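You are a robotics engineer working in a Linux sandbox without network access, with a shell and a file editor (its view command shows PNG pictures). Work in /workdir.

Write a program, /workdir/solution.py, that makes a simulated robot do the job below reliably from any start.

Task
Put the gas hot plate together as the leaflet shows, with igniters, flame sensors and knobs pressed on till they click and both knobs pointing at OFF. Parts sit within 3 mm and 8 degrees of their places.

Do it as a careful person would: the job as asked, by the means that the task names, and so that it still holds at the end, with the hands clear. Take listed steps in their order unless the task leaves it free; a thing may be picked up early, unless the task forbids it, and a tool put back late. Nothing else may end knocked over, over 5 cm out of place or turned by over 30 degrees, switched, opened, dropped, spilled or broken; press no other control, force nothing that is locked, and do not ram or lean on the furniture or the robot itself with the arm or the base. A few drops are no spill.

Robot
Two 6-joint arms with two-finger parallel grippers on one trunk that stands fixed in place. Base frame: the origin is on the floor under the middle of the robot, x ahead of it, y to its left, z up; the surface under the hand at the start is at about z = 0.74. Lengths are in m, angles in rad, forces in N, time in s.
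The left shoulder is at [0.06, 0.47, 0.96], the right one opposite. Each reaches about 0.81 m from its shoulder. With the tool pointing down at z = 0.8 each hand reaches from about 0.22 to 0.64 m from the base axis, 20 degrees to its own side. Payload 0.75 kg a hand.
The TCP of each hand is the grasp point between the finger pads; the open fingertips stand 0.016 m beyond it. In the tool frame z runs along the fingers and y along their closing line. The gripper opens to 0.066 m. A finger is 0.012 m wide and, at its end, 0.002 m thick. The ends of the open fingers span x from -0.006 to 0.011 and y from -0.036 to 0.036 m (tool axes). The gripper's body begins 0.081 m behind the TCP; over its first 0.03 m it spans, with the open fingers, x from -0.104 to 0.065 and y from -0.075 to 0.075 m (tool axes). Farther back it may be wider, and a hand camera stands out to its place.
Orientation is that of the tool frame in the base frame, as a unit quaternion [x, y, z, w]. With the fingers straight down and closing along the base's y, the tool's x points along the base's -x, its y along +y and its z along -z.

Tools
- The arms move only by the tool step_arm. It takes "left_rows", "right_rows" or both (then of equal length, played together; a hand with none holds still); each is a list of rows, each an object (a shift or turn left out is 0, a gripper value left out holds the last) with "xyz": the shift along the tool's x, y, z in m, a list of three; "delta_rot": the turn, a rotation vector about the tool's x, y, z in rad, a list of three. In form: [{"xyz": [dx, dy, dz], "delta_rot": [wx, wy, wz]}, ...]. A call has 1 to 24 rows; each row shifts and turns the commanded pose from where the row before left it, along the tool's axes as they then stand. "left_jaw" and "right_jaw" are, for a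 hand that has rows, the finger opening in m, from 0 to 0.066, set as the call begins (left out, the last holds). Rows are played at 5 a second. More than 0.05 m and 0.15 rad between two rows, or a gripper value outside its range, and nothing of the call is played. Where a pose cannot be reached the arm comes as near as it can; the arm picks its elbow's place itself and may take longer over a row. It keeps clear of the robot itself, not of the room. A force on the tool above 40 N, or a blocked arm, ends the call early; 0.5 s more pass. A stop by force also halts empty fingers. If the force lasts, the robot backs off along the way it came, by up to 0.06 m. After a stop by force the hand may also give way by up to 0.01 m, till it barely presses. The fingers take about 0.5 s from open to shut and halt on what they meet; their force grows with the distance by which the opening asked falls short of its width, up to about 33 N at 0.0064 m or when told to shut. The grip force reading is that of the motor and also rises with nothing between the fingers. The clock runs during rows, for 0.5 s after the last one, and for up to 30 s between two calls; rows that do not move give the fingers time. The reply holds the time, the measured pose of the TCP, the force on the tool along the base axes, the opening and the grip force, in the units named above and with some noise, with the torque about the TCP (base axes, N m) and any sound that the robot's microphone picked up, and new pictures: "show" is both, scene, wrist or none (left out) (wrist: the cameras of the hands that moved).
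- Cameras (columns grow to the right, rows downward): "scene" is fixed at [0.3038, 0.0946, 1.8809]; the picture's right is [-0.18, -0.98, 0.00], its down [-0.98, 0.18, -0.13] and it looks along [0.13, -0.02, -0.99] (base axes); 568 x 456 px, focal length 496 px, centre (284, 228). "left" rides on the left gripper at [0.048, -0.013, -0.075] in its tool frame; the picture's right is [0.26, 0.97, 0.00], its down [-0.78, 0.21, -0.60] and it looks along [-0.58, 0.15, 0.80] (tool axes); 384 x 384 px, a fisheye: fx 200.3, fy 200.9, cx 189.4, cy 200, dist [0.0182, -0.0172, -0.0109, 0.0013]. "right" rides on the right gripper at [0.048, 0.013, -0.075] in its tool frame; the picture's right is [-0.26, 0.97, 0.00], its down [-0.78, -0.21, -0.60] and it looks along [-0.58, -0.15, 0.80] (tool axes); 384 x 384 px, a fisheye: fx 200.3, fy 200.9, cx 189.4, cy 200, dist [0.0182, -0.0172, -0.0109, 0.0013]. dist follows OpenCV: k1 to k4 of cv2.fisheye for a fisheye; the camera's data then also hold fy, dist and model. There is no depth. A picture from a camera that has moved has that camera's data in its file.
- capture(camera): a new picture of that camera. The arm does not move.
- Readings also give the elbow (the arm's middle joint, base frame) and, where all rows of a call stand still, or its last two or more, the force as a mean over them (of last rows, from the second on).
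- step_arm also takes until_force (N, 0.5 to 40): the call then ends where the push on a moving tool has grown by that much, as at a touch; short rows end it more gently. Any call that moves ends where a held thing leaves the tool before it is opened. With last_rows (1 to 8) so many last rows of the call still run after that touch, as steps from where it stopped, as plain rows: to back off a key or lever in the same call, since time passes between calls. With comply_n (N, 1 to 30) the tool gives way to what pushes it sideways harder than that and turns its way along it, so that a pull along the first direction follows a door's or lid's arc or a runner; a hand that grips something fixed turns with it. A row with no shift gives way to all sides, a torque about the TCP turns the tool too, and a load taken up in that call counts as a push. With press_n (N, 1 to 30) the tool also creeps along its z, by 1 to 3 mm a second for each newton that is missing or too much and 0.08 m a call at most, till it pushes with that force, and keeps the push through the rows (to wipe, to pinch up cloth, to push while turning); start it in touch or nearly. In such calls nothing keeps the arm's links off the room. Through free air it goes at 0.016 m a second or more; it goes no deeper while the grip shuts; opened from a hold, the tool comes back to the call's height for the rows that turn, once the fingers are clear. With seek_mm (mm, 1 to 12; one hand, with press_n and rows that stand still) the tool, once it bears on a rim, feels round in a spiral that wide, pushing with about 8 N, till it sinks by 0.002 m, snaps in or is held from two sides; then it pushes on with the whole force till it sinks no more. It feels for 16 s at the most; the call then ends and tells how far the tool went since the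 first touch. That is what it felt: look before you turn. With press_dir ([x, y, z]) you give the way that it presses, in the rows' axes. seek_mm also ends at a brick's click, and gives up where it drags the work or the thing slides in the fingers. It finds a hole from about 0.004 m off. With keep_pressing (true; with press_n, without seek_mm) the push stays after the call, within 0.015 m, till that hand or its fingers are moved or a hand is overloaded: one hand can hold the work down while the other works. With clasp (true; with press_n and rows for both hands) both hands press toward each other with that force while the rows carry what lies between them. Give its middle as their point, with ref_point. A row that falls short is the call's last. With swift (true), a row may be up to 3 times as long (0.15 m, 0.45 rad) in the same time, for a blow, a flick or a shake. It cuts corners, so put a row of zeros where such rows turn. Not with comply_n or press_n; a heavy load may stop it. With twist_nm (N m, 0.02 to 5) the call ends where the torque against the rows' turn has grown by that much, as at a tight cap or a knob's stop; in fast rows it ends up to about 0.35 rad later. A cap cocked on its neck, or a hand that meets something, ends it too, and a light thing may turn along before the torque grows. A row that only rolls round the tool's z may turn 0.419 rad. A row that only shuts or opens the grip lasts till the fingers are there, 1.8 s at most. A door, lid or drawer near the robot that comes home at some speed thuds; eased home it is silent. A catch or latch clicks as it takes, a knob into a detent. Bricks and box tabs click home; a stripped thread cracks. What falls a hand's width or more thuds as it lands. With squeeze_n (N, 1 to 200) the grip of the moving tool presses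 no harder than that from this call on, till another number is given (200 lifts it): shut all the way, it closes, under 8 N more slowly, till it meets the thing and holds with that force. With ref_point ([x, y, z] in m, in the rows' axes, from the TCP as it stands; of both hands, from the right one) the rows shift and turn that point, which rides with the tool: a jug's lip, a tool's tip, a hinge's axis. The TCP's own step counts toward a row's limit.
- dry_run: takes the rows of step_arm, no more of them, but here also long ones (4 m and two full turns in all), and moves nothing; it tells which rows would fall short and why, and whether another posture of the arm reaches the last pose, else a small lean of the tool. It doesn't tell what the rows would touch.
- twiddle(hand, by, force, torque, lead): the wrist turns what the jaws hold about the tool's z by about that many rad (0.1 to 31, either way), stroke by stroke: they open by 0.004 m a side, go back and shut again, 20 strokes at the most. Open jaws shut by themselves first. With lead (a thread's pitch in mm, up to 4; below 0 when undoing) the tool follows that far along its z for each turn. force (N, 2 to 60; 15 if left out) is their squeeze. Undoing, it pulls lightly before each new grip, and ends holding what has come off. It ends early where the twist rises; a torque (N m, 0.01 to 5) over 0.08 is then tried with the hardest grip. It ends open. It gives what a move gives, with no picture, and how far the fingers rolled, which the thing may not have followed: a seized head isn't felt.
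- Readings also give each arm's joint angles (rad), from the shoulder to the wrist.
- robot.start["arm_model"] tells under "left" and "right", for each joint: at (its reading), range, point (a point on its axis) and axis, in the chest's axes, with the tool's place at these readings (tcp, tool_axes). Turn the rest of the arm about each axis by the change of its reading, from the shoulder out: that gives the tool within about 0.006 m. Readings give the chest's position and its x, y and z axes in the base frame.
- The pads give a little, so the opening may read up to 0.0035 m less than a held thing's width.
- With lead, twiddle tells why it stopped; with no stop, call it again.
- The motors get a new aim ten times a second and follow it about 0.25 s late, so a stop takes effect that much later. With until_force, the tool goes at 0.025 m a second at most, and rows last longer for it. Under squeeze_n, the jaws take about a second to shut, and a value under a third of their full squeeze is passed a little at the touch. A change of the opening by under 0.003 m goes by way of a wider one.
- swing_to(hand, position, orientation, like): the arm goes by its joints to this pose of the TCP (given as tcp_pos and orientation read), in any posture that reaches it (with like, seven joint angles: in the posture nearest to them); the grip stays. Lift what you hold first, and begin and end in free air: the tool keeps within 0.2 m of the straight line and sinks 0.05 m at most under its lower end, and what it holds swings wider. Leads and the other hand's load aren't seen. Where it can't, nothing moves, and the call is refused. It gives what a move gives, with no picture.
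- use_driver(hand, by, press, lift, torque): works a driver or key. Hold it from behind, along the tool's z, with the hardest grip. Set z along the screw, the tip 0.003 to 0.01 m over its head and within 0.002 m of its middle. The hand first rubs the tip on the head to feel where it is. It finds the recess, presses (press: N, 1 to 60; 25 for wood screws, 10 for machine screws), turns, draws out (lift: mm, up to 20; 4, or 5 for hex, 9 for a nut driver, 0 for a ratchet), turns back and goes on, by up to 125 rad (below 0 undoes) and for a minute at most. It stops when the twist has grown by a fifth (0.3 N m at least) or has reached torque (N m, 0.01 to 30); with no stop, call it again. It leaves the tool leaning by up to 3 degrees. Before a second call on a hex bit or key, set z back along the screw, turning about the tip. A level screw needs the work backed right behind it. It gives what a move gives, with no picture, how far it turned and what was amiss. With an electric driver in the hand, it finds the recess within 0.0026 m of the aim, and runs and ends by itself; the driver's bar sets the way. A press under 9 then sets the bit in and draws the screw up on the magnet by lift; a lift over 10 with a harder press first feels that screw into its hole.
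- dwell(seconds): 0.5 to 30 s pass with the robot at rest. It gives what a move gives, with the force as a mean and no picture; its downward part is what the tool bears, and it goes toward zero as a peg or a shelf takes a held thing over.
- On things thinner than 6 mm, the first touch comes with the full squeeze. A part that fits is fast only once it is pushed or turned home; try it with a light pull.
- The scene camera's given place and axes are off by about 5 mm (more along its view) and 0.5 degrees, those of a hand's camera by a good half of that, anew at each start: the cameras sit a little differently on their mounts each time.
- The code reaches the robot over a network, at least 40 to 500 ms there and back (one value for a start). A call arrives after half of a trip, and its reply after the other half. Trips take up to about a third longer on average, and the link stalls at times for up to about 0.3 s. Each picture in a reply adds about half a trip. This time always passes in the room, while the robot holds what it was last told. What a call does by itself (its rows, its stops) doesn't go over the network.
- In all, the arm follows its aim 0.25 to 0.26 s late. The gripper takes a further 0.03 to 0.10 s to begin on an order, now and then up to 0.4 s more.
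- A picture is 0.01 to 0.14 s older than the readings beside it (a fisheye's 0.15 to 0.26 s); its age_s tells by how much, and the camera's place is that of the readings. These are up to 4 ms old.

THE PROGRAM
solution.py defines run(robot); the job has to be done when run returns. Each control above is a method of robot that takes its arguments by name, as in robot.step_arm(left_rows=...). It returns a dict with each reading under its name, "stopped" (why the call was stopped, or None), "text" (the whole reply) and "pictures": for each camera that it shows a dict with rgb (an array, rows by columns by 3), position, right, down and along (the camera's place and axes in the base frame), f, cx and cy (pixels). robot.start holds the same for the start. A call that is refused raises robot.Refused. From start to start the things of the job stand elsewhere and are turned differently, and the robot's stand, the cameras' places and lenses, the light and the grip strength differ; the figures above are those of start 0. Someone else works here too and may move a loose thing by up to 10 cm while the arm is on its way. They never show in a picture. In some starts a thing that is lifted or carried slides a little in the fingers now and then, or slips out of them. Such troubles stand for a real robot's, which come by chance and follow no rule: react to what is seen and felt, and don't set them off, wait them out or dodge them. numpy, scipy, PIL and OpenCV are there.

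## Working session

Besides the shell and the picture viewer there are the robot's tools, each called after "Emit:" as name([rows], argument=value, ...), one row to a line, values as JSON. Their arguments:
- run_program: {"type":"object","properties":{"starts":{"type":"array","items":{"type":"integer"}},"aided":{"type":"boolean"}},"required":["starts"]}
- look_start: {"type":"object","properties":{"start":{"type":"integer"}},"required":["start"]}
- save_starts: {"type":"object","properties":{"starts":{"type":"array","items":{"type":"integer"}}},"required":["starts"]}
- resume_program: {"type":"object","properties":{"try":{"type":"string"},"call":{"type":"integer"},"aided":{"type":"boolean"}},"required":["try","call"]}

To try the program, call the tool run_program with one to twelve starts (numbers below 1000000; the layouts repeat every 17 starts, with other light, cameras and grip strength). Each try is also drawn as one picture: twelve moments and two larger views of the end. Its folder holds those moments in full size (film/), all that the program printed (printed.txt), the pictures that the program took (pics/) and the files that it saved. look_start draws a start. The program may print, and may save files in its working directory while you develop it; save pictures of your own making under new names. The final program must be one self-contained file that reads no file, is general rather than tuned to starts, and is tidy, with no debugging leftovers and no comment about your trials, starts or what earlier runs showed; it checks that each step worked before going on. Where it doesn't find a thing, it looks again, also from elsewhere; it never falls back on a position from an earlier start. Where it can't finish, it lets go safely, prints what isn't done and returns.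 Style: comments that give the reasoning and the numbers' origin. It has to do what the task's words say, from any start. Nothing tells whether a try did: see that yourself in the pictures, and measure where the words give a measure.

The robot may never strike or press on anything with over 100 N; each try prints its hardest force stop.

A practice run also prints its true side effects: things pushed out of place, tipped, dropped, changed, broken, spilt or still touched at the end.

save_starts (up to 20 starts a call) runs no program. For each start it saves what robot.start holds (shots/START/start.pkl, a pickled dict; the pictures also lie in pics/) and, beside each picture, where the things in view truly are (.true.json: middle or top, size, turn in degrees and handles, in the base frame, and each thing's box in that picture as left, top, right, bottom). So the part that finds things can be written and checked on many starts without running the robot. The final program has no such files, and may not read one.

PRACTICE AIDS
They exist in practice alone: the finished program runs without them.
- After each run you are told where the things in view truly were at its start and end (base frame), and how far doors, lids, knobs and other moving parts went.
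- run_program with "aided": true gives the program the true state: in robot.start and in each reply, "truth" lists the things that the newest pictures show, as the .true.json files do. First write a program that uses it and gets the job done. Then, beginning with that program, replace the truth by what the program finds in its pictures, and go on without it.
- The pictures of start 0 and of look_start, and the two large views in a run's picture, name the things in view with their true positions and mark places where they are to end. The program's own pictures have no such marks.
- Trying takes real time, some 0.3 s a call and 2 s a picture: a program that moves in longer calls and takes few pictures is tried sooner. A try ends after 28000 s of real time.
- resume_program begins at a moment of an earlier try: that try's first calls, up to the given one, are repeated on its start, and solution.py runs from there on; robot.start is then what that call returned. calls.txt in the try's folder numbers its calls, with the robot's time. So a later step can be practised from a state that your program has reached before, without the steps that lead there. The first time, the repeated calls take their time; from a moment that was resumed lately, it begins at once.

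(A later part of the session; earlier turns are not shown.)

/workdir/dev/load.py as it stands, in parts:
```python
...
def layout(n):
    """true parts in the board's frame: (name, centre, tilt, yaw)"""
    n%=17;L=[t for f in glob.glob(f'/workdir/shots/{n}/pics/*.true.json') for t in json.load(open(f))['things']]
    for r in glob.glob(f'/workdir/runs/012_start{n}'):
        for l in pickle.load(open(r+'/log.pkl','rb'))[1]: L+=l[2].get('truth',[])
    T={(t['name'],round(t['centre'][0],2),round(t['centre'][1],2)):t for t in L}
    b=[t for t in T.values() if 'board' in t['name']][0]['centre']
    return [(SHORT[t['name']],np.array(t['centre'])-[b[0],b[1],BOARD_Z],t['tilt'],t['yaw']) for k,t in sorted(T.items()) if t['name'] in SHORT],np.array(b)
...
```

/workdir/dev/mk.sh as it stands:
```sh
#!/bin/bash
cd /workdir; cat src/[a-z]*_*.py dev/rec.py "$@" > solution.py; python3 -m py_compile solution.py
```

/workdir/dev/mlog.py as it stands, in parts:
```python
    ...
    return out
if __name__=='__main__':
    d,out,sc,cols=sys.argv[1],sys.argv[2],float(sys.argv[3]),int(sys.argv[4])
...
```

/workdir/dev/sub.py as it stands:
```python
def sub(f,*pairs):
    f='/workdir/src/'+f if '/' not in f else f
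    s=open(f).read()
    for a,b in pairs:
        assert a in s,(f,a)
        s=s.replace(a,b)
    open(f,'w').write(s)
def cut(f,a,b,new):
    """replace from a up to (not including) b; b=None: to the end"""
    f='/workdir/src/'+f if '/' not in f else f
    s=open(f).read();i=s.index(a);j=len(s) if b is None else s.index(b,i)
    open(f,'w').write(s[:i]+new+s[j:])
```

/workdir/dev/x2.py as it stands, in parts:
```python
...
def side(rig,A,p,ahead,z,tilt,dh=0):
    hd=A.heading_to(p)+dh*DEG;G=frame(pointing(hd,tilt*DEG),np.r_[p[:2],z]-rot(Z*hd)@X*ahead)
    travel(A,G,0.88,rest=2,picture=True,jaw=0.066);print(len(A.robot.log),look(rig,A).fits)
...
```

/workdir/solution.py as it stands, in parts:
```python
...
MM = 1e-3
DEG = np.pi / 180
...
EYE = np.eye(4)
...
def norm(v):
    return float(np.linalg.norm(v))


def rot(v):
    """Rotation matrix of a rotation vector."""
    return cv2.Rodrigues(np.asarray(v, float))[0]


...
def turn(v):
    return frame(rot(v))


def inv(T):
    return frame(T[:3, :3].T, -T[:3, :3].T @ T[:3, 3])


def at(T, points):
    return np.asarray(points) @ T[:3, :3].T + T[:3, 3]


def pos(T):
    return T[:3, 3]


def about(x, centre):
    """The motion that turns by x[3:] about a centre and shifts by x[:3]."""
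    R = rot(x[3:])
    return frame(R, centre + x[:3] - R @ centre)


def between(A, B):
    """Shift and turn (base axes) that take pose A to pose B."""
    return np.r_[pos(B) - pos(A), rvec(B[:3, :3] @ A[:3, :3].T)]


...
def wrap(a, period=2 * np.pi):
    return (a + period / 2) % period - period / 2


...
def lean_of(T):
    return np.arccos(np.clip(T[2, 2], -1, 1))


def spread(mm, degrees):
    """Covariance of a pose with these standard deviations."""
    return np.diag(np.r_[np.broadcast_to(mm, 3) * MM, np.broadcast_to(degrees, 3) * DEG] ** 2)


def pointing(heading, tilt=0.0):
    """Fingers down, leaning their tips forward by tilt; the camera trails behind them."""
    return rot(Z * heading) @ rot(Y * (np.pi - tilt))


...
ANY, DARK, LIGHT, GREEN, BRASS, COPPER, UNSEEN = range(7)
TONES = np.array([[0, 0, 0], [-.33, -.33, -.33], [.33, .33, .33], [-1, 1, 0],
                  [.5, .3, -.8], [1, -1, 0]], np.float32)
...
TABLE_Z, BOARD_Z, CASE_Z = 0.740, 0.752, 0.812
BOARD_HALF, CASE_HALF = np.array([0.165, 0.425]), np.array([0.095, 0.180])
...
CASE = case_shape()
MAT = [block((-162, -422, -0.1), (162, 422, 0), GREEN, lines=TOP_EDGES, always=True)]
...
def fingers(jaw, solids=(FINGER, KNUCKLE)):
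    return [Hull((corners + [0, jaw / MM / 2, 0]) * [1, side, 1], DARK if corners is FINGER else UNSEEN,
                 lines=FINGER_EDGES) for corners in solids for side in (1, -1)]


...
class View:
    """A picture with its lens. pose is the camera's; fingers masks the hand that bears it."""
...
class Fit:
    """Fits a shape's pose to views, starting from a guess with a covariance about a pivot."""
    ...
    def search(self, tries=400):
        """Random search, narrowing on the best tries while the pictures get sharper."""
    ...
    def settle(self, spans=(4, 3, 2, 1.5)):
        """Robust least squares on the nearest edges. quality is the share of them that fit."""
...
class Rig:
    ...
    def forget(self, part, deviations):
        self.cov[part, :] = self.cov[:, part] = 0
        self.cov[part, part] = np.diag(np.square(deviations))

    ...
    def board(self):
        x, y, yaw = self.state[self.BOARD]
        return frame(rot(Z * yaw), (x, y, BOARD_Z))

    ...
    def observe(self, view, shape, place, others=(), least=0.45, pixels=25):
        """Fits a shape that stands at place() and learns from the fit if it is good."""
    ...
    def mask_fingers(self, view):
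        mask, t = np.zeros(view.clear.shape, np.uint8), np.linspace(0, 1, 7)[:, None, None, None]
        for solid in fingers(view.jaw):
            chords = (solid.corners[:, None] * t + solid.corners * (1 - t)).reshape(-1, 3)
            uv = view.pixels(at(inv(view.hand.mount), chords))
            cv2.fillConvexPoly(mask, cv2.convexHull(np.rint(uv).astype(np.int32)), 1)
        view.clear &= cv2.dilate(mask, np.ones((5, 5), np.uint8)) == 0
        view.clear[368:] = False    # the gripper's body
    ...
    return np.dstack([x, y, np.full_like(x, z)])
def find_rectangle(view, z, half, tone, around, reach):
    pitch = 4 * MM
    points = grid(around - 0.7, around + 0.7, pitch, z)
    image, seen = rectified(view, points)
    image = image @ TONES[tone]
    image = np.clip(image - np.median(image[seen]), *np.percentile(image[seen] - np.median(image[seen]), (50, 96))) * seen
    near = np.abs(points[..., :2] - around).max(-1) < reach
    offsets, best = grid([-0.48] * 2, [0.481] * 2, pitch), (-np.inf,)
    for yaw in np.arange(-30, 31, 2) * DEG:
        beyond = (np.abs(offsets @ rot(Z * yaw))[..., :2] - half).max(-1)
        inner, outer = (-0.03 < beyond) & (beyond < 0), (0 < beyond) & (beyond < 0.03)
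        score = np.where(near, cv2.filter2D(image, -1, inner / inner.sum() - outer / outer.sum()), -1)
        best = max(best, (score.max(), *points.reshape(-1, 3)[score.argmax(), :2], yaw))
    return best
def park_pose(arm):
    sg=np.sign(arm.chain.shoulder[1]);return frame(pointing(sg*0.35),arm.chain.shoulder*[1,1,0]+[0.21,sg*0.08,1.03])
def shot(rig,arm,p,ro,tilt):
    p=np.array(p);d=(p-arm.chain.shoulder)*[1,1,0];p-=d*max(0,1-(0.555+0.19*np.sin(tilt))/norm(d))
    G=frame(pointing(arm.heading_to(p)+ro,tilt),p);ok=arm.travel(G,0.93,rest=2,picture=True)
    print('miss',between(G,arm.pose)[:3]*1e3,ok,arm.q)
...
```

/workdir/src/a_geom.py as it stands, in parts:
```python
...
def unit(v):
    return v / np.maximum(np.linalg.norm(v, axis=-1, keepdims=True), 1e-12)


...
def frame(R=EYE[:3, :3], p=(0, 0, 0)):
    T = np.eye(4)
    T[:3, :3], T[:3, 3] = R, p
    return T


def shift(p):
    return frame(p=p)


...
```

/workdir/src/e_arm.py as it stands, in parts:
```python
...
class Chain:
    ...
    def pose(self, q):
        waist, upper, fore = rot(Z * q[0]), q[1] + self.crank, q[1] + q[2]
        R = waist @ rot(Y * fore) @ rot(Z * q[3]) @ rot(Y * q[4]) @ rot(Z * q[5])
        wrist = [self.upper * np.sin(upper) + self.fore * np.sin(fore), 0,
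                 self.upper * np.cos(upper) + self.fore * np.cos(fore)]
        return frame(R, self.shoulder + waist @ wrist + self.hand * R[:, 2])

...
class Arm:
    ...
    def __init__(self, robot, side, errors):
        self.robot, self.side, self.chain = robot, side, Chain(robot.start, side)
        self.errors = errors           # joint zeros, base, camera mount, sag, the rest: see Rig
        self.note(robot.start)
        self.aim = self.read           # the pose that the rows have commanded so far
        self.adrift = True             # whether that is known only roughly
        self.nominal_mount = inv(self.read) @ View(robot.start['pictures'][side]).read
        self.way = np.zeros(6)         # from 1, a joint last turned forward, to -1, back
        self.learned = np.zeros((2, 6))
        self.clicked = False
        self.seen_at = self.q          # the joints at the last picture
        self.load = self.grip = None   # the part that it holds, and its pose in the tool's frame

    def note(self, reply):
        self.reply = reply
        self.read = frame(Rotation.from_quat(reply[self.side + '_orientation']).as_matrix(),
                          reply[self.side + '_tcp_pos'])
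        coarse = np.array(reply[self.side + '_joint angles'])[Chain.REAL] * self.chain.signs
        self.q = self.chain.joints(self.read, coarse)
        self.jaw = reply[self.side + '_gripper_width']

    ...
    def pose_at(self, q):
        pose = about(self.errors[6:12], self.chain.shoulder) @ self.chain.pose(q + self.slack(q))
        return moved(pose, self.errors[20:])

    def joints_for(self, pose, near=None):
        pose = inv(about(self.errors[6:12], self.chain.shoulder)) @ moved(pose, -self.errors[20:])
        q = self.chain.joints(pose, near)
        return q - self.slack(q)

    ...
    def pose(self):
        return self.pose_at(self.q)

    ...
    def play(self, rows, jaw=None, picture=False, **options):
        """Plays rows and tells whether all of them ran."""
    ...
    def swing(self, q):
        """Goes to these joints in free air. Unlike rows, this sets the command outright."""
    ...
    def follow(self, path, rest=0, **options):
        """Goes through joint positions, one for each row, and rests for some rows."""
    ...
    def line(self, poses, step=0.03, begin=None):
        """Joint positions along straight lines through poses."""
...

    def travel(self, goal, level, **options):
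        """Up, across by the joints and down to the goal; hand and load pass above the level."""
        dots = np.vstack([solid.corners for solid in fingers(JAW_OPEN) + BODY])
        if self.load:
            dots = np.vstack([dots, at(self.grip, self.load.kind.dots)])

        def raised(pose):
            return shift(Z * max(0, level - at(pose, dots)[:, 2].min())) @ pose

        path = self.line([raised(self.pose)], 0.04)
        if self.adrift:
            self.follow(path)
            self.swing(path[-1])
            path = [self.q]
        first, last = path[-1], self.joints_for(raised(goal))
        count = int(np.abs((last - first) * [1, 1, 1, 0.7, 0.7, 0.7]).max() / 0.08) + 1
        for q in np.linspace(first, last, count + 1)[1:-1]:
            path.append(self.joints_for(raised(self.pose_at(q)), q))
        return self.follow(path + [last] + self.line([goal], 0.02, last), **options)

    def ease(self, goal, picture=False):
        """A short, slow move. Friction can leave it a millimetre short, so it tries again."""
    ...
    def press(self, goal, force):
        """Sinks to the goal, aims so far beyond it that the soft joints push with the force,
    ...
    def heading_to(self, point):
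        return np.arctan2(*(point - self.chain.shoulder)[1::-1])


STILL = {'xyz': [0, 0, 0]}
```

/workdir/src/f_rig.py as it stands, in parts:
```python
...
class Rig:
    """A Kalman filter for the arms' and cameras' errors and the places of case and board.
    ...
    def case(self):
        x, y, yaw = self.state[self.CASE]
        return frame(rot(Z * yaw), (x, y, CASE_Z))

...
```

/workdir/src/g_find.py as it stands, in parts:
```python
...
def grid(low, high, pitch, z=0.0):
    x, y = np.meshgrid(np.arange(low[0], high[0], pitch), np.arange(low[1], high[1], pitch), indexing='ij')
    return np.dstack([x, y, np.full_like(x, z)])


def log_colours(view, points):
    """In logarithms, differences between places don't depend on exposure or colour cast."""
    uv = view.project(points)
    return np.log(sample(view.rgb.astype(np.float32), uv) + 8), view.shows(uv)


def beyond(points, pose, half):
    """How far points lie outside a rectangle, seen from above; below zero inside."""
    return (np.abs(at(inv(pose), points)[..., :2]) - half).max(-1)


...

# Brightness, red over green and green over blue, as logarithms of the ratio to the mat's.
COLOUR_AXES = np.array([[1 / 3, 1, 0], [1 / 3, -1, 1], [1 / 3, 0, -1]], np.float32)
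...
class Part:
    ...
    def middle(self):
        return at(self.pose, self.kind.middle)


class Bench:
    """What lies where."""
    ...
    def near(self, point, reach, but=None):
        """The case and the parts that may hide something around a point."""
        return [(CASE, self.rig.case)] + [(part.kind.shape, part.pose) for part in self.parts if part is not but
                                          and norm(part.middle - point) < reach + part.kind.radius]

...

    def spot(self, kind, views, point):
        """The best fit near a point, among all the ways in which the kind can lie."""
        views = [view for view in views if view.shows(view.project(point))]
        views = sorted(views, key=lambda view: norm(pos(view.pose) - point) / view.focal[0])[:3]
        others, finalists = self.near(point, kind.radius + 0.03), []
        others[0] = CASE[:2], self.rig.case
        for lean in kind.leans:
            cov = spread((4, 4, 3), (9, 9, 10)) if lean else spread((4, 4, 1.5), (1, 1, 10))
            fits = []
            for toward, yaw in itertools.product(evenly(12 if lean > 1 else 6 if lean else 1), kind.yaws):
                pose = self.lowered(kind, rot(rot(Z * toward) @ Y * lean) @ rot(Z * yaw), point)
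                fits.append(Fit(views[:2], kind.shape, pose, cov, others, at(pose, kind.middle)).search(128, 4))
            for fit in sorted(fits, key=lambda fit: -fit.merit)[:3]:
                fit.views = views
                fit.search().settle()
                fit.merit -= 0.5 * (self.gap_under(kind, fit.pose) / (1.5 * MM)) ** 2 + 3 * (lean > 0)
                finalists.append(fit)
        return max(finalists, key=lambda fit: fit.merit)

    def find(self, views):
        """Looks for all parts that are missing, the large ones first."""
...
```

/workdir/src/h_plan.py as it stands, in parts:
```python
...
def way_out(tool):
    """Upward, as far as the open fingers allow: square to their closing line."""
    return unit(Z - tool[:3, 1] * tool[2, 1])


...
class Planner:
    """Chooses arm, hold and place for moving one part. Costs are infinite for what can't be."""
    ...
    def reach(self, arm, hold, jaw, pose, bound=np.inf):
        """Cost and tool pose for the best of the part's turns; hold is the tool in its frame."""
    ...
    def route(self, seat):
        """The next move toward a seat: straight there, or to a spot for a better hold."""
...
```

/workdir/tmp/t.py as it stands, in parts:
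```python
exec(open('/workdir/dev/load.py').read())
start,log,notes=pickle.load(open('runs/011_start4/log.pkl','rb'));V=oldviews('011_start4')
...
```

```bash
cd /workdir && cat > dev/plansim.py <<'EOF'
exec(open('/workdir/dev/load.py').read())
class R: pass
def tilt_of(hold): return np.arctan2(hold.pose[:2,2]@unit(hold.pose[:2,1]@[[0,-1],[1,0]]),-hold.pose[2,2])/DEG
def world(n):
    r=R();r.start=pickle.load(open(f'/workdir/shots/{n}/start.pkl','rb'));rig=Rig(r);L,b=layout(n);rig.state[rig.BOARD]=[*b[:2],0];rig.state[rig.CASE]=[b[0]+.055,b[1],0]
    B=Bench(rig);K={k.name:k for k in LEAFLET_ORDER}
    for name,c,t,y in L:
        k=K[name];d=-X if c[0]<-.16 else Y*np.sign(c[1]);ax=rot(np.cross(Z,d)*t*DEG)@rot(Z*(y+90*(k is KNOB))*DEG)
        B.parts.append(Part(k,frame(ax,at(rig.board,c))@shift(-k.middle)))
    return rig,B
def sim(n):
    rig,B=world(n);out=[];t0=time.time()
    for k in LEAFLET_ORDER:
        for seat in k.seats:
            c=[p for p in B.parts if p.kind is k and p.seat is None]
            if not c: continue
            p=max(c,key=lambda p:p.middle[1]*np.sign(seat[1,3]));s=k.name.replace('large ','L').replace('small ','s').replace('flame ','').replace('drip ','')[:5];big=0
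            for _ in range(3):
                m=Planner(B,p).route(seat);big=max(big,m.cost)
                if m.arm is None: s+=' FAIL';break
                s+=f' {m.arm.side[0]}{tilt_of(m.hold):.0f}:{m.cost:.1f}'
                if m.spot is None: break
                s+=str(np.rint(at(inv(rig.board),pos(m.spot))*1e3).astype(int));p.pose=m.spot
            p.pose=rig.case@seat;p.seat=seat;out+=[s]*int(big>3)
    print(n,round(time.time()-t0),' | '.join(out),flush=True)
if __name__=='__main__':
    for n in map(int,sys.argv[1:]): sim(n)
EOF
export OMP_NUM_THREADS=1; (timeout 550 python3 dev/plansim.py 0 1 2 3 4 5 6 7 8 > tmp/o1 2>&1 & timeout 550 python3 dev/plansim.py 9 10 11 12 13 14 15 16 > tmp/o2 2>&1; wait); cat tmp/o1 tmp/o2
```

```text
0 7 knob l25:3.7
1 6 ignit r-50:7.4 | knob l30:4.8
2 9 
3 10 knob r0:5.4[ 105 -325    0] r20:0.8
4 13 senso r10:4.2[-135    5    0] l20:0.1
5 6 knob r45:4.9
6 6 knob r-40:7.1
7 9 ignit r90:19.8[  15 -145   60] r10:0.1
8 10 ignit l90:17.4[-15   5  60] l10:0.0
9 11 Lcap r10:5.1[-85 -45   0] l35:0.8 | knob l40:3.4
10 8 ignit l-50:7.5 | knob r35:6.5
11 11 knob l10:5.6[-105   65    0] r20:1.0
12 8 
13 7 senso r40:3.0 | knob l-10:10.0[  5 305   0] l25:2.9 | knob r40:3.6
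14 6 knob l50:6.9 | knob r-30:5.5
15 8 knob r-10:5.9[ 105 -325    0] r20:0.8
16 6 knob l40:3.4
```

```bash
cd /workdir && df -h . | tail -1 && python3 - <<'EOF'
exec(open('/workdir/dev/sub.py').read())
sub('e_arm.py',("self.load = self.grip = None   # the part that it holds, and its pose in the tool's frame","self.grip = None               # what it holds, and how"),
('''        if self.load:
            dots = np.vstack([dots, at(self.grip, self.load.kind.dots)])''','''        if self.grip:
            dots = np.vstack([dots, at(self.grip.pose, self.grip.part.kind.dots)])'''),
("self.travel(" if False else "path.append(self.joints_for(raised(self.pose_at(q)), q))","path.append(self.joints_for(raised(self.pose_at(q)), q))"))
sub('g_find.py',("def spot(self, kind, views, point):","def spot(self, kind, views, point, but=None):"),("self.near(point, kind.radius + 0.03), []","self.near(point, kind.radius + 0.03, but), []"),
("        others[0] = CASE[:2], self.rig.case\n",""),
('''        return [(CASE, self.rig.case)] + [(part.kind.shape, part.pose) for part in self.parts if part is not but
                                          and norm(part.middle - point) < reach + part.kind.radius]''',
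'''        case = CASE if beyond(point, self.rig.case, CASE_HALF) < 0 else CASE[:2]
        return [(case, self.rig.case)] + [(part.kind.shape, part.pose) for part in self.parts if part is not but
                                          and norm(part.middle - point) < reach + part.kind.radius]'''),
('''        others, finalists =''','''        if not views:
            return Fit(views, kind.shape, shift(point), np.eye(6))
        others, finalists ='''),
('''# Brightness, red over''','''def find_rectangle(view, z, half, tone, around, reach):
    """x, y and yaw at which a rectangle's inside has most more of a tone than its outside."""
    pitch = 4 * MM
    points = grid(around - 0.7, around + 0.7, pitch, z)
    image, seen = log_colours(view, points)
    image = image @ TONES[tone]
    image = np.clip(image, *np.percentile(image[seen], (50, 96)))
    image = (image - image.min()) * seen
    near = np.abs(points[..., :2] - around).max(-1) < reach
    offsets, best = grid([-0.48] * 2, [0.481] * 2, pitch), (-np.inf,)
    for yaw in np.arange(-30, 31, 2) * DEG:
        outside = beyond(offsets, turn(Z * yaw), half)
        inner, outer = (-0.03 < outside) & (outside < 0), (0 < outside) & (outside < 0.03)
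        score = np.where(near, cv2.filter2D(image, -1, inner / inner.sum() - outer / outer.sum()), -1)
        best = max(best, (score.max(), *points.reshape(-1, 3)[score.argmax(), :2], yaw))
    return np.array(best[1:])


# Brightness, red over'''))
EOF
cat > src/i_job.py <<'EOF'


# ---------------------------------------------------------------- the job

class Mishap(Exception):
    """A step didn't work; it can be tried again."""


def insist(worked, trouble):
    if not worked:
        raise Mishap(trouble)


def turned_like(kind, pose, like):
    """Of the poses that look the same as this one, the nearest to another."""
    own = inv(pose) @ like
    angle = np.arctan2(own[1, 0] - own[0, 1], own[0, 0] + own[1, 1])
    return pose @ turn(Z * (angle if kind.round else angle - wrap(angle, 2 * np.pi / len(kind.turns))))


class Grip:
    """A part in the fingers. Its pose in the tool's frame is checked in every picture."""

    # The pads centre the part and square it to themselves; it can only slide and swing between them.
    FIRM, SLID = spread((0.8, 0.5, 0.8), (2.5, 2.5, 1.5)), spread((4, 0.7, 4), (3, 9, 3))

    def __init__(self, part, move, guess):
        self.part, self.move, self.guess, self.pose = part, move, guess, guess
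        self.cov, self.views = self.FIRM, []

    def fit(self, views, guess, cov):
        return Fit(views, self.part.kind.shape, guess, cov, [(fingers(views[-1].jaw), EYE)], PAD)

    def watch(self, view):
        """Tells whether the part is still there."""
        view = copy.copy(view)
        view.pose, view.clear = view.hand.mount, view.lens
        same = self.fit([view], self.pose, self.FIRM).settle((3, 2, 1.5))
        slid = self.fit([view], self.pose, self.SLID).search().settle()
        if slid.quality > same.quality + 0.1 and slid.merit > same.merit + 3:
            self.guess, self.pose, self.cov, self.views = self.pose, slid.pose, self.SLID, []
        self.views.append(view)
        fit = self.fit(self.views[-3:], self.guess, self.cov)
        fit.pose = self.pose
        self.pose = fit.settle((3, 2, 1.5)).pose
        return max(same.quality, slid.quality) > 0.3


class Job:
    # Hand poses for the survey: x, y in the board's frame, roll and tilt. The rolls and the
    # spread of reach let the filter tell the joints' errors apart.
    SURVEY = ((0.02, 0.11, 0, 8), (-0.09, 0.02, 25, 5), (-0.11, 0.19, -25, 0),
              (-0.10, 0.38, -20, 0), (0.09, 0.39, -10, 0), (0.06, 0.25, 30, 6))

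    def __init__(self, robot):
        self.robot, self.rig = robot, Rig(robot)
        self.bench, self.arm = Bench(self.rig), None

    # ---- moving about

    @staticmethod
    def parking(arm):
        side = np.sign(arm.chain.shoulder[1])
        return frame(pointing(side * 0.35), arm.chain.shoulder * [1, 1, 0] + [0.21, side * 0.08, 1.03])

    def use(self, arm):
        """One arm works at a time; the other waits beside the table."""
        if self.arm not in (None, arm):
            self.arm.travel(self.parking(self.arm), 0.93)
        self.arm = arm
        return arm

    def level(self):
        """A height that clears everything on the table."""
        held = self.arm.grip and self.arm.grip.part
        return 0.015 + max([CASE_Z + 0.018] + [at(part.pose, part.kind.dots)[:, 2].max()
                                               for part in self.bench.parts if part is not held])

    def shoot(self, point, roll=0.0, tilt=0.0):
        """Takes a picture from a point, or from as near to it as the arm reaches in comfort."""
        arm = self.arm
        out = (point - arm.chain.shoulder) * [1, 1, 0]
        point = point - out * (1 - np.clip(norm(out), 0.25, 0.555 + 0.19 * np.sin(tilt)) / norm(out))
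        pose = frame(pointing(arm.heading_to(point) + roll, tilt), point)
        insist(arm.travel(pose, point[2] - 0.02, JAW_OPEN, rest=2, picture=True), 'the way to a view was blocked')
        return arm.reply

    # ---- looking

    def look(self):
        """Learns from the newest picture where the hand, its load and the case are."""
        arm, rig = self.arm, self.rig
        view = rig.view(arm)
        rig.mask_fingers(view)
        if arm.grip:
            insist(self.holds() and arm.grip.watch(view), 'the part left the fingers')
            arm.grip.part.pose = arm.pose @ arm.grip.pose
        parts = [(part.kind.shape, part.pose) for part in self.bench.parts]
        view.has_case = rig.observe(view, CASE, lambda: rig.case, parts) is not None
        rig.observe(view, MAT, lambda: rig.board, [(CASE[:2], rig.case)] + parts)
        view.board = rig.board
        return view

    def holds(self):
        # The pads give by up to 3.5 mm.
        return -4 * MM < self.arm.jaw - self.arm.grip.move.hold.width < 2.5 * MM

    def locate(self):
        """Finds board and case in the scene camera's picture."""
        rig, view = self.rig, View(self.robot.capture(camera='scene')['pictures']['scene'])
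        rig.state[rig.BOARD] = find_rectangle(view, BOARD_Z, BOARD_HALF, GREEN, np.array([0.5, 0]), 0.25)
        rig.state[rig.CASE] = find_rectangle(view, CASE_Z, CASE_HALF, LIGHT, pos(rig.board)[:2], 0.18)
        for thing in (rig.CASE, rig.BOARD):
            rig.forget(thing, [0.008, 0.008, 0.03])
        rig.observe(view, CASE, lambda: rig.case)
        rig.observe(view, MAT, lambda: rig.board, [(CASE, rig.case)])

    def survey(self):
        """Each hand pictures its half of the board. That calibrates it and shows the parts."""
        rig, views = self.rig, []
        for arm in sorted(rig.arms.values(), key=lambda arm: arm is not self.arm):
            self.use(arm)
            side = np.sign(arm.chain.shoulder[1])
            replies = [self.shoot(at(rig.board, [x, side * y, 0.178]), side * roll * DEG, tilt * DEG)
                       for x, y, roll, tilt in self.SURVEY]
            # In the mean of the pictures, only the fingers stay sharp.
            view = rig.view(arm)
            view.rgb = np.mean([reply['pictures'][arm.side]['rgb'] for reply in replies], 0)
            rig.observe(view, fingers(view.jaw)[:2], lambda: arm.pose)
            for reply in replies:
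                arm.note(reply)
                views.append(self.look())
        for view in views:
            view.pose = rig.board @ inv(view.board) @ view.pose
        self.bench.find(views)

    # ---- taking and placing

    def pick(self, part, seat):
        """Looks at the part from above, then from close by, and pinches it."""
        kind, bench, views = part.kind, self.bench, []
        for _ in range(4):
            move = Planner(bench, part).route(seat)
            insist(move.arm, 'no hold reaches it')
            arm, before = self.use(move.arm), part.pose
            hover = shift(way_out(move.tool) * 0.045) @ move.tool
            insist(arm.travel(hover, self.level(), move.hold.jaw, rest=2, picture=True), 'the way was blocked')
            views.append(self.look())
            fit = bench.spot(kind, views, part.middle, part)
            if fit.quality < 0.45:
                bench.parts.remove(part)
                raise Mishap('it is not where it was')
            part.pose = turned_like(kind, fit.pose, before)
            change = between(before, part.pose)
            if norm(change[:3]) < 8 * MM and norm(change[3:]) < 8 * DEG:
                break
        else:
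            raise Mishap('its pose stays unclear')
        hold = inv(before) @ move.tool
        insist(arm.ease(shift(way_out(move.tool) * 0.016) @ part.pose @ hold, True), 'the hand was stopped')
        views.append(self.look())
        cov = spread((2, 2, 1), (0.5, 0.5, 3)) if lean_of(part.pose) < 3 * DEG else spread(2, 4)
        fit = Fit(views[-2:], kind.shape, part.pose, cov, bench.near(part.middle, kind.radius + 0.03, part), part.middle)
        insist(fit.search().settle().quality > 0.4, 'it has moved')
        part.pose = fit.pose
        insist(arm.ease(part.pose @ hold), 'the hand was stopped')
        miss = between(EYE, shift(-PAD) @ inv(arm.pose) @ part.pose @ hold @ shift(PAD)) * [1, 0, 1, 0, 1, 0]
        arm.play([STILL] * 3, 0)
        arm.grip = Grip(part, move, about(miss, PAD) @ inv(move.hold.pose))
        insist(self.holds(), 'the fingers missed it')
        insist(arm.follow(arm.line([shift(Z * 0.025) @ arm.pose], 0.006), rest=2, picture=True), 'it slipped')
        self.look()

    def put(self, seat):
        """Lines the held part up over its place by sight, lowers it and lets go."""
        arm, grip = self.arm, self.arm.grip
        part, kind, spot = grip.part, grip.part.kind, grip.move.spot

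        def place():
            return self.rig.case @ seat if spot is None else spot

        def goal(rise):
            return shift(Z * rise) @ place() @ chosen @ inv(grip.pose)

        def miss():
            return pos(arm.pose @ grip.pose) - pos(place())

        tool = Planner(self.bench, part).reach(arm, inv(grip.pose), grip.move.hold.jaw, place())[1]
        insist(tool is not None, 'it sits badly in the fingers')
        chosen = inv(place()) @ tool @ grip.pose
        rises = kind.rises if spot is None else [5 * MM]
        insist(arm.travel(goal(rises[0] + 0.02), self.level(), rest=2, picture=True), 'the way was blocked')
        self.look()
        for rise in rises:
            for _ in range(3):
                insist(arm.ease(goal(rise + 0.003), True), 'the hand was stopped')
                self.look()
                if norm(miss()[:2]) < 0.8 * MM:
                    break
        arm.clicked = False
        insist(arm.press(goal(0), 2), 'the hand was stopped')
        self.look()
        insist(miss()[2] < 4 * MM, 'it caught on a rim')
        if kind.click and spot is None:
            insist(arm.press(goal(0), kind.click), 'the hand was stopped')
            self.look()
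            insist(arm.clicked, 'it did not click')
        self.release()
        self.inspect(part)
        if spot is None:
            part.seat = seat

    def release(self):
        arm = self.arm
        jaw, arm.grip = arm.grip.move.hold.jaw, None
        arm.play([STILL] * 3, jaw)
        arm.follow(arm.line([shift(way_out(arm.pose) * 0.035) @ arm.pose], 0.007), rest=2, picture=True)

    def inspect(self, part):
        view = self.look()
        fit = Fit([view], part.kind.shape, part.pose, spread((2, 2, 1.5), 3),
                  self.bench.near(part.middle, part.kind.radius + 0.03, part), part.middle)
        part.pose = fit.search().settle().pose
        return fit

    def mount(self, kind, seat):
        for _ in range(4):
            try:
                if not (self.arm and self.arm.grip):
                    loose = [part for part in self.bench.parts if part.kind is kind and part.seat is None]
                    if not loose:
                        self.survey()
                        continue
                    self.pick(max(loose, key=lambda part: at(inv(self.rig.case), part.middle)[1] * seat[1, 3]), seat)
                part = self.arm.grip.part
                self.put(seat)
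                if part.seat is not None:
                    return
            except Mishap as trouble:
                print(f'{kind.name}: {trouble}')
                arm = self.arm
                if arm.grip and not self.holds():
                    self.bench.parts.remove(arm.grip.part)
                    arm.grip = None
                arm.follow(arm.line([shift(Z * 0.03) @ arm.pose], 0.01))
        raise Mishap(f'the {kind.name} is not on')

    def work(self):
        for arm in self.rig.arms.values():
            arm.swing(arm.joints_for(self.parking(arm)))
        self.locate()
        self.survey()
        for kind in LEAFLET_ORDER:
            for seat in kind.seats:
                self.mount(kind, seat)
        self.use(None)
EOF
python3 - <<'EOF'
exec(open('/workdir/dev/sub.py').read())
sub('e_arm.py',("def travel(self, goal, level, **options):","def travel(self, goal, level, jaw=None, **options):"),("0.02, last), **options)","0.02, last), jaw=jaw, **options)"))
EOF
cat > dev/rec.py <<'EOF'
import pickle,time,sys,traceback,io,os
np.set_printoptions(precision=1, suppress=True, linewidth=220)
class Recorder:
    def __init__(s,robot): s.r=robot;s.start=robot.start;s.Refused=robot.Refused;s.log=[];s.notes=[];s.out=open('trace.txt','w');s.job=None
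    def __getattr__(s,name):
        def call(**kw):
            reply=getattr(s.r,name)(**kw);d=dict(reply)
            d['pictures']={k:{**p,'rgb':None} for k,p in reply.get('pictures',{}).items()}
            s.log.append((name,kw,d,''))
            e=extra(reply)
            if e: s.say('  !',*e)
            return reply
        return call
    def say(s,*a): print(len(s.log),*a,file=s.out,flush=True)
    def save(s): pickle.dump(({**s.start,'pictures':{}},s.log,s.notes),open('log.pkl','wb'))
def extra(r): return [l for l in r['text'].split('\n') if not l.startswith(('clock','left_','right_','chest','left joints','right joints','taken','stops so far'))]
KINDS={k.name:k for k in LEAFLET_ORDER}
def mmdeg(x): return np.r_[x[:3]*1e3,x[3:]/DEG]
def tilt_of(hold): return np.arctan2(hold.pose[:2,2]@unit(hold.pose[:2,1]@[[0,-1],[1,0]]),-hold.pose[2,2])/DEG
def state(job):
    rig=job.rig;P=job.bench.parts
    def grip(g): return g and dict(part=P.index(g.part) if g.part in P else None,hold=g.part.kind.holds.index(g.move.hold),spot=g.move.spot,guess=g.guess,pose=g.pose,cov=g.cov)
    return dict(state=rig.state.copy(),cov=rig.cov.copy(),arm=job.arm and job.arm.side,parts=[(p.kind.name,p.pose,p.seat) for p in P],
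        arms={h:dict(aim=a.aim,way=a.way,learned=a.learned.copy(),nominal_mount=a.nominal_mount,adrift=a.adrift,seen_at=a.seen_at,grip=grip(a.grip)) for h,a in rig.arms.items()})
def restore(job,s):
    rig=job.rig;rig.state[:]=s['state'];rig.cov[:]=s['cov'];job.arm=s['arm'] and rig.arms[s['arm']];job.bench.parts[:]=[]
    for name,pose,seat in s['parts']:
        p=Part(KINDS[name],pose);p.seat=None if seat is None else min(p.kind.seats,key=lambda t:norm(t-seat));job.bench.parts.append(p)
    for h,a in rig.arms.items():
        d=dict(s['arms'][h]);g=d.pop('grip');a.__dict__.update(d);a.grip=None
        if g and g['part'] is not None:
            p=job.bench.parts[g['part']];a.grip=Grip(p,Move(0,a,p.kind.holds[g['hold']],None,g['spot']),g['guess']);a.grip.pose=g['pose'];a.grip.cov=g['cov']
def wrap_method(cls,name,after=None,before=None):
    f=getattr(cls,name)
    def g(self,*a,**k):
        if before: before(self,*a,**k)
        r=f(self,*a,**k)
        if after: after(self,r,*a,**k)
        return r
    setattr(cls,name,g)
def instrument(rec):
    say=rec.say;Q=[]
    wrap_method(Rig,'observe',lambda s,r,*a,**k:Q.append('-' if r is None else '%.2f'%r.quality))
    def looked(job,v):
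        a=job.arm;g=a.grip;i=[i for i,l in enumerate(rec.log) if l[2]['text']==a.reply['text']][-1]+1
        rec.notes.append(('look',i,a.side,v.pose,state(job)));t=''
        if g:
            s=min(g.part.kind.seats,key=lambda s:norm(pos(job.rig.case@s)-pos(g.part.pose)));S=job.rig.case@s if g.move.spot is None else g.move.spot
            d=between(g.move.hold.pose@shift(PAD),inv(g.pose)@shift(PAD))
            t=f"grip {mmdeg(between(EYE,shift(-PAD)@g.pose@g.move.hold.pose@shift(PAD)))} n{len(g.views)} q{g.fit(g.views[-1:],g.pose,spread(.01,.01)).settle((1.5,)).quality:.2f} w{a.jaw*1e3:.1f}"
            if norm(pos(S)-pos(a.pose@g.pose))<.07: t+=f" miss {mmdeg(between(EYE,inv(S)@turned_like(g.part.kind,a.pose@g.pose,S)))}"
        say(f'  look@{i}',*Q[-2:],t);Q.clear()
    wrap_method(Job,'look',looked)
    def spotted(b,f,kind,views,point,but=None):
        if but: say('  spot',kind.name,'q%.2f m%.0f'%(f.quality,f.merit),'lean %.0f'%(lean_of(f.pose)/DEG),mmdeg(between(but.pose,turned_like(kind,f.pose,but.pose))))
    wrap_method(Bench,'spot',spotted)
    wrap_method(Bench,'find',lambda b,r,*a,**k:say('found',' '.join(f"{p.kind.name[-6:]}{np.rint(at(inv(b.rig.board),p.middle)*1e3).astype(int)}{lean_of(p.pose)/DEG:.0f}" for p in b.parts if p.seat is None)))
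    wrap_method(Planner,'route',lambda s,m,*a:say('route',s.part.kind.name,m.arm and m.arm.side,m.hold and 'tilt %.0f'%tilt_of(m.hold),'%.1f'%m.cost,'' if m.spot is None else at(inv(s.rig.board),pos(m.spot))*1e3,'' if m.arm is None else 'q '+str(m.arm.joints_for(m.tool))))
    n=[0]
    def eased(a,r,goal,*_,**k): say('  ease',len(rec.log)-n[0],r,between(goal,a.pose)[:3]*1e3)
    wrap_method(Arm,'ease',eased,lambda *a,**k:n.__setitem__(0,len(rec.log)))
    wrap_method(Arm,'travel',lambda a,r,goal,*_,**k:say('  travel',a.side,r,between(goal,a.pose)[:3]*1e3))
    wrap_method(Arm,'press',lambda a,r,goal,f,*_,**k:say('  press',f,r,between(goal,a.pose)[:3]*1e3,'pushed',(np.array(rec.log[-2][2][a.side+'_tcp_pos'])-pos(a.read))*1e3,'F',rec.log[-2][2][a.side+'_wrist_force'],a.reply[a.side+'_wrist_force']))
    def inspected(job,f,part,*a,**k):
        S=job.rig.case@min(part.kind.seats,key=lambda s:norm(pos(job.rig.case@s)-pos(part.pose)))
        say('  inspect',part.kind.name,'q%.2f'%f.quality,mmdeg(between(EYE,inv(S)@turned_like(part.kind,part.pose,S))))
    wrap_method(Job,'inspect',inspected)
    def mounting(job,kind,seat):
        say('=== mount',kind.name,'%.0f'%(seat[1,3]*1e3),'cpu %.0f'%time.process_time(),'clock',job.arm.reply['clock'] if job.arm else '');rec.notes.append(('mount',len(rec.log),state(job)));rec.save()
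    wrap_method(Job,'mount',None,mounting)
    init=Mishap.__init__
    def noted(s,*a): say('  MISHAP',*a);init(s,*a)
    Mishap.__init__=noted
def run(robot):
    rec=Recorder(robot);instrument(rec)
    try: main(rec)
    except Exception: traceback.print_exc(file=sys.stdout)
    rec.say('end cpu %.0f'%time.process_time());rec.save()
EOF
cat > dev/m0.py <<'EOF'
def main(robot): Job(robot).work()
EOF
dev/mk.sh dev/m0.py; wc solution.py
```

```text
/dev/vda        252G  1.9G   80G   3% /
 1528  9022 75644 solution.py
```

Emit:
run_program(starts=[2])

```text
start 2: the program ran to its end; ended at 451 s after 184 calls; force stops 0; side effects: stove pan small is still touched; picture: runs/013_start2/film.png
truly, at the start (base frame, m): chrome drip ring middle [0.331, 0.245, 0.759], turned 92.0 degrees; large burner head middle [0.363, 0.135, 0.764], turned -5.0 degrees; large burner cap middle [0.357, -0.102, 0.759], turned 41.0 degrees; iron grate middle [0.53, 0.246, 0.779], turned -90.0 degrees; chrome drip ring middle [0.36, -0.32, 0.759], turned -90.0 degrees; small burner head middle [0.34, -0.2, 0.764], turned -90.0 degrees; small burner cap middle [0.311, 0.031, 0.759], turned 167.0 degrees; iron grate middle [0.612, -0.361, 0.779], turned -169.0 degrees; white igniter middle [0.384, 0.024, 0.766], turned 172.0 degrees; copper flame sensor middle [0.421, 0.302, 0.766], turned -62.0 degrees; burner knob middle [0.321, 0.358, 0.763], turned -27.0 degrees; white igniter middle [0.293, -0.1, 0.766], turned 26.0 degrees; copper flame sensor middle [0.482, -0.441, 0.766], turned -63.0 degrees; burner knob middle [0.319, -0.433, 0.763], turned -30.0 degrees; hot plate case middle [0.505, -0.04, 0.791], turned -90.0 degrees; hot plate job board middle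 [0.45, -0.04, 0.748], turned -90.0 degrees
truly, at the end (base frame, m): chrome drip ring middle [0.516, 0.054, 0.821], turned 125.0 degrees; large burner head middle [0.363, 0.135, 0.764], turned -5.0 degrees; large burner cap middle [0.357, -0.102, 0.759], turned 41.0 degrees; iron grate middle [0.545, 0.299, 0.779], turned -90.0 degrees; chrome drip ring middle [0.517, -0.136, 0.959], turned -89.0 degrees; small burner head middle [0.34, -0.2, 0.764], turned -90.0 degrees; small burner cap middle [0.311, 0.031, 0.759], turned 167.0 degrees; iron grate middle [0.612, -0.361, 0.779], turned -169.0 degrees; white igniter middle [0.483, 0.055, 0.834], turned 141.0 degrees; copper flame sensor middle [0.551, 0.055, 0.835], turned -137.0 degrees; burner knob middle [0.321, 0.358, 0.763], turned -27.0 degrees; white igniter middle [0.487, -0.135, 0.834], turned -36.0 degrees; copper flame sensor middle [0.547, -0.135, 0.835], turned -31.0 degrees; burner knob middle [0.319, -0.433, 0.763], turned -30.0 degrees; hot plate case middle [0.505, -0.04, 0.791], turned -90.0 degrees; hot plate job board middle [0.45, -0.04, 0.748], turned -90.0 degrees
flame sensor: it caught on a rim
drip ring: it caught on a rim
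drip ring: it sits badly in the fingers
drip ring: it sits badly in the fingers
drip ring: it sits badly in the fingers
Traceback (most recent call last):
  File "solution.py", line 1525, in run
    try: main(rec)
         ~~~~^^^^^
  File "solution.py", line 1528, in main
    def main(robot): Job(robot).work()
                     ~~~~~~~~~~~~~~~^^
  File "solution.py", line 1448, in work
    self.mount(kind, seat)
    ~~~~~~~~~~^^^^^^^^^^^^
  File "solution.py", line 1486, in g
    r=f(self,*a,**k)
  File "solution.py", line 1439, in mount
    raise Mishap(f'the {kind.name} is not on')
<run_path>.Mishap: the drip ring is not on
```

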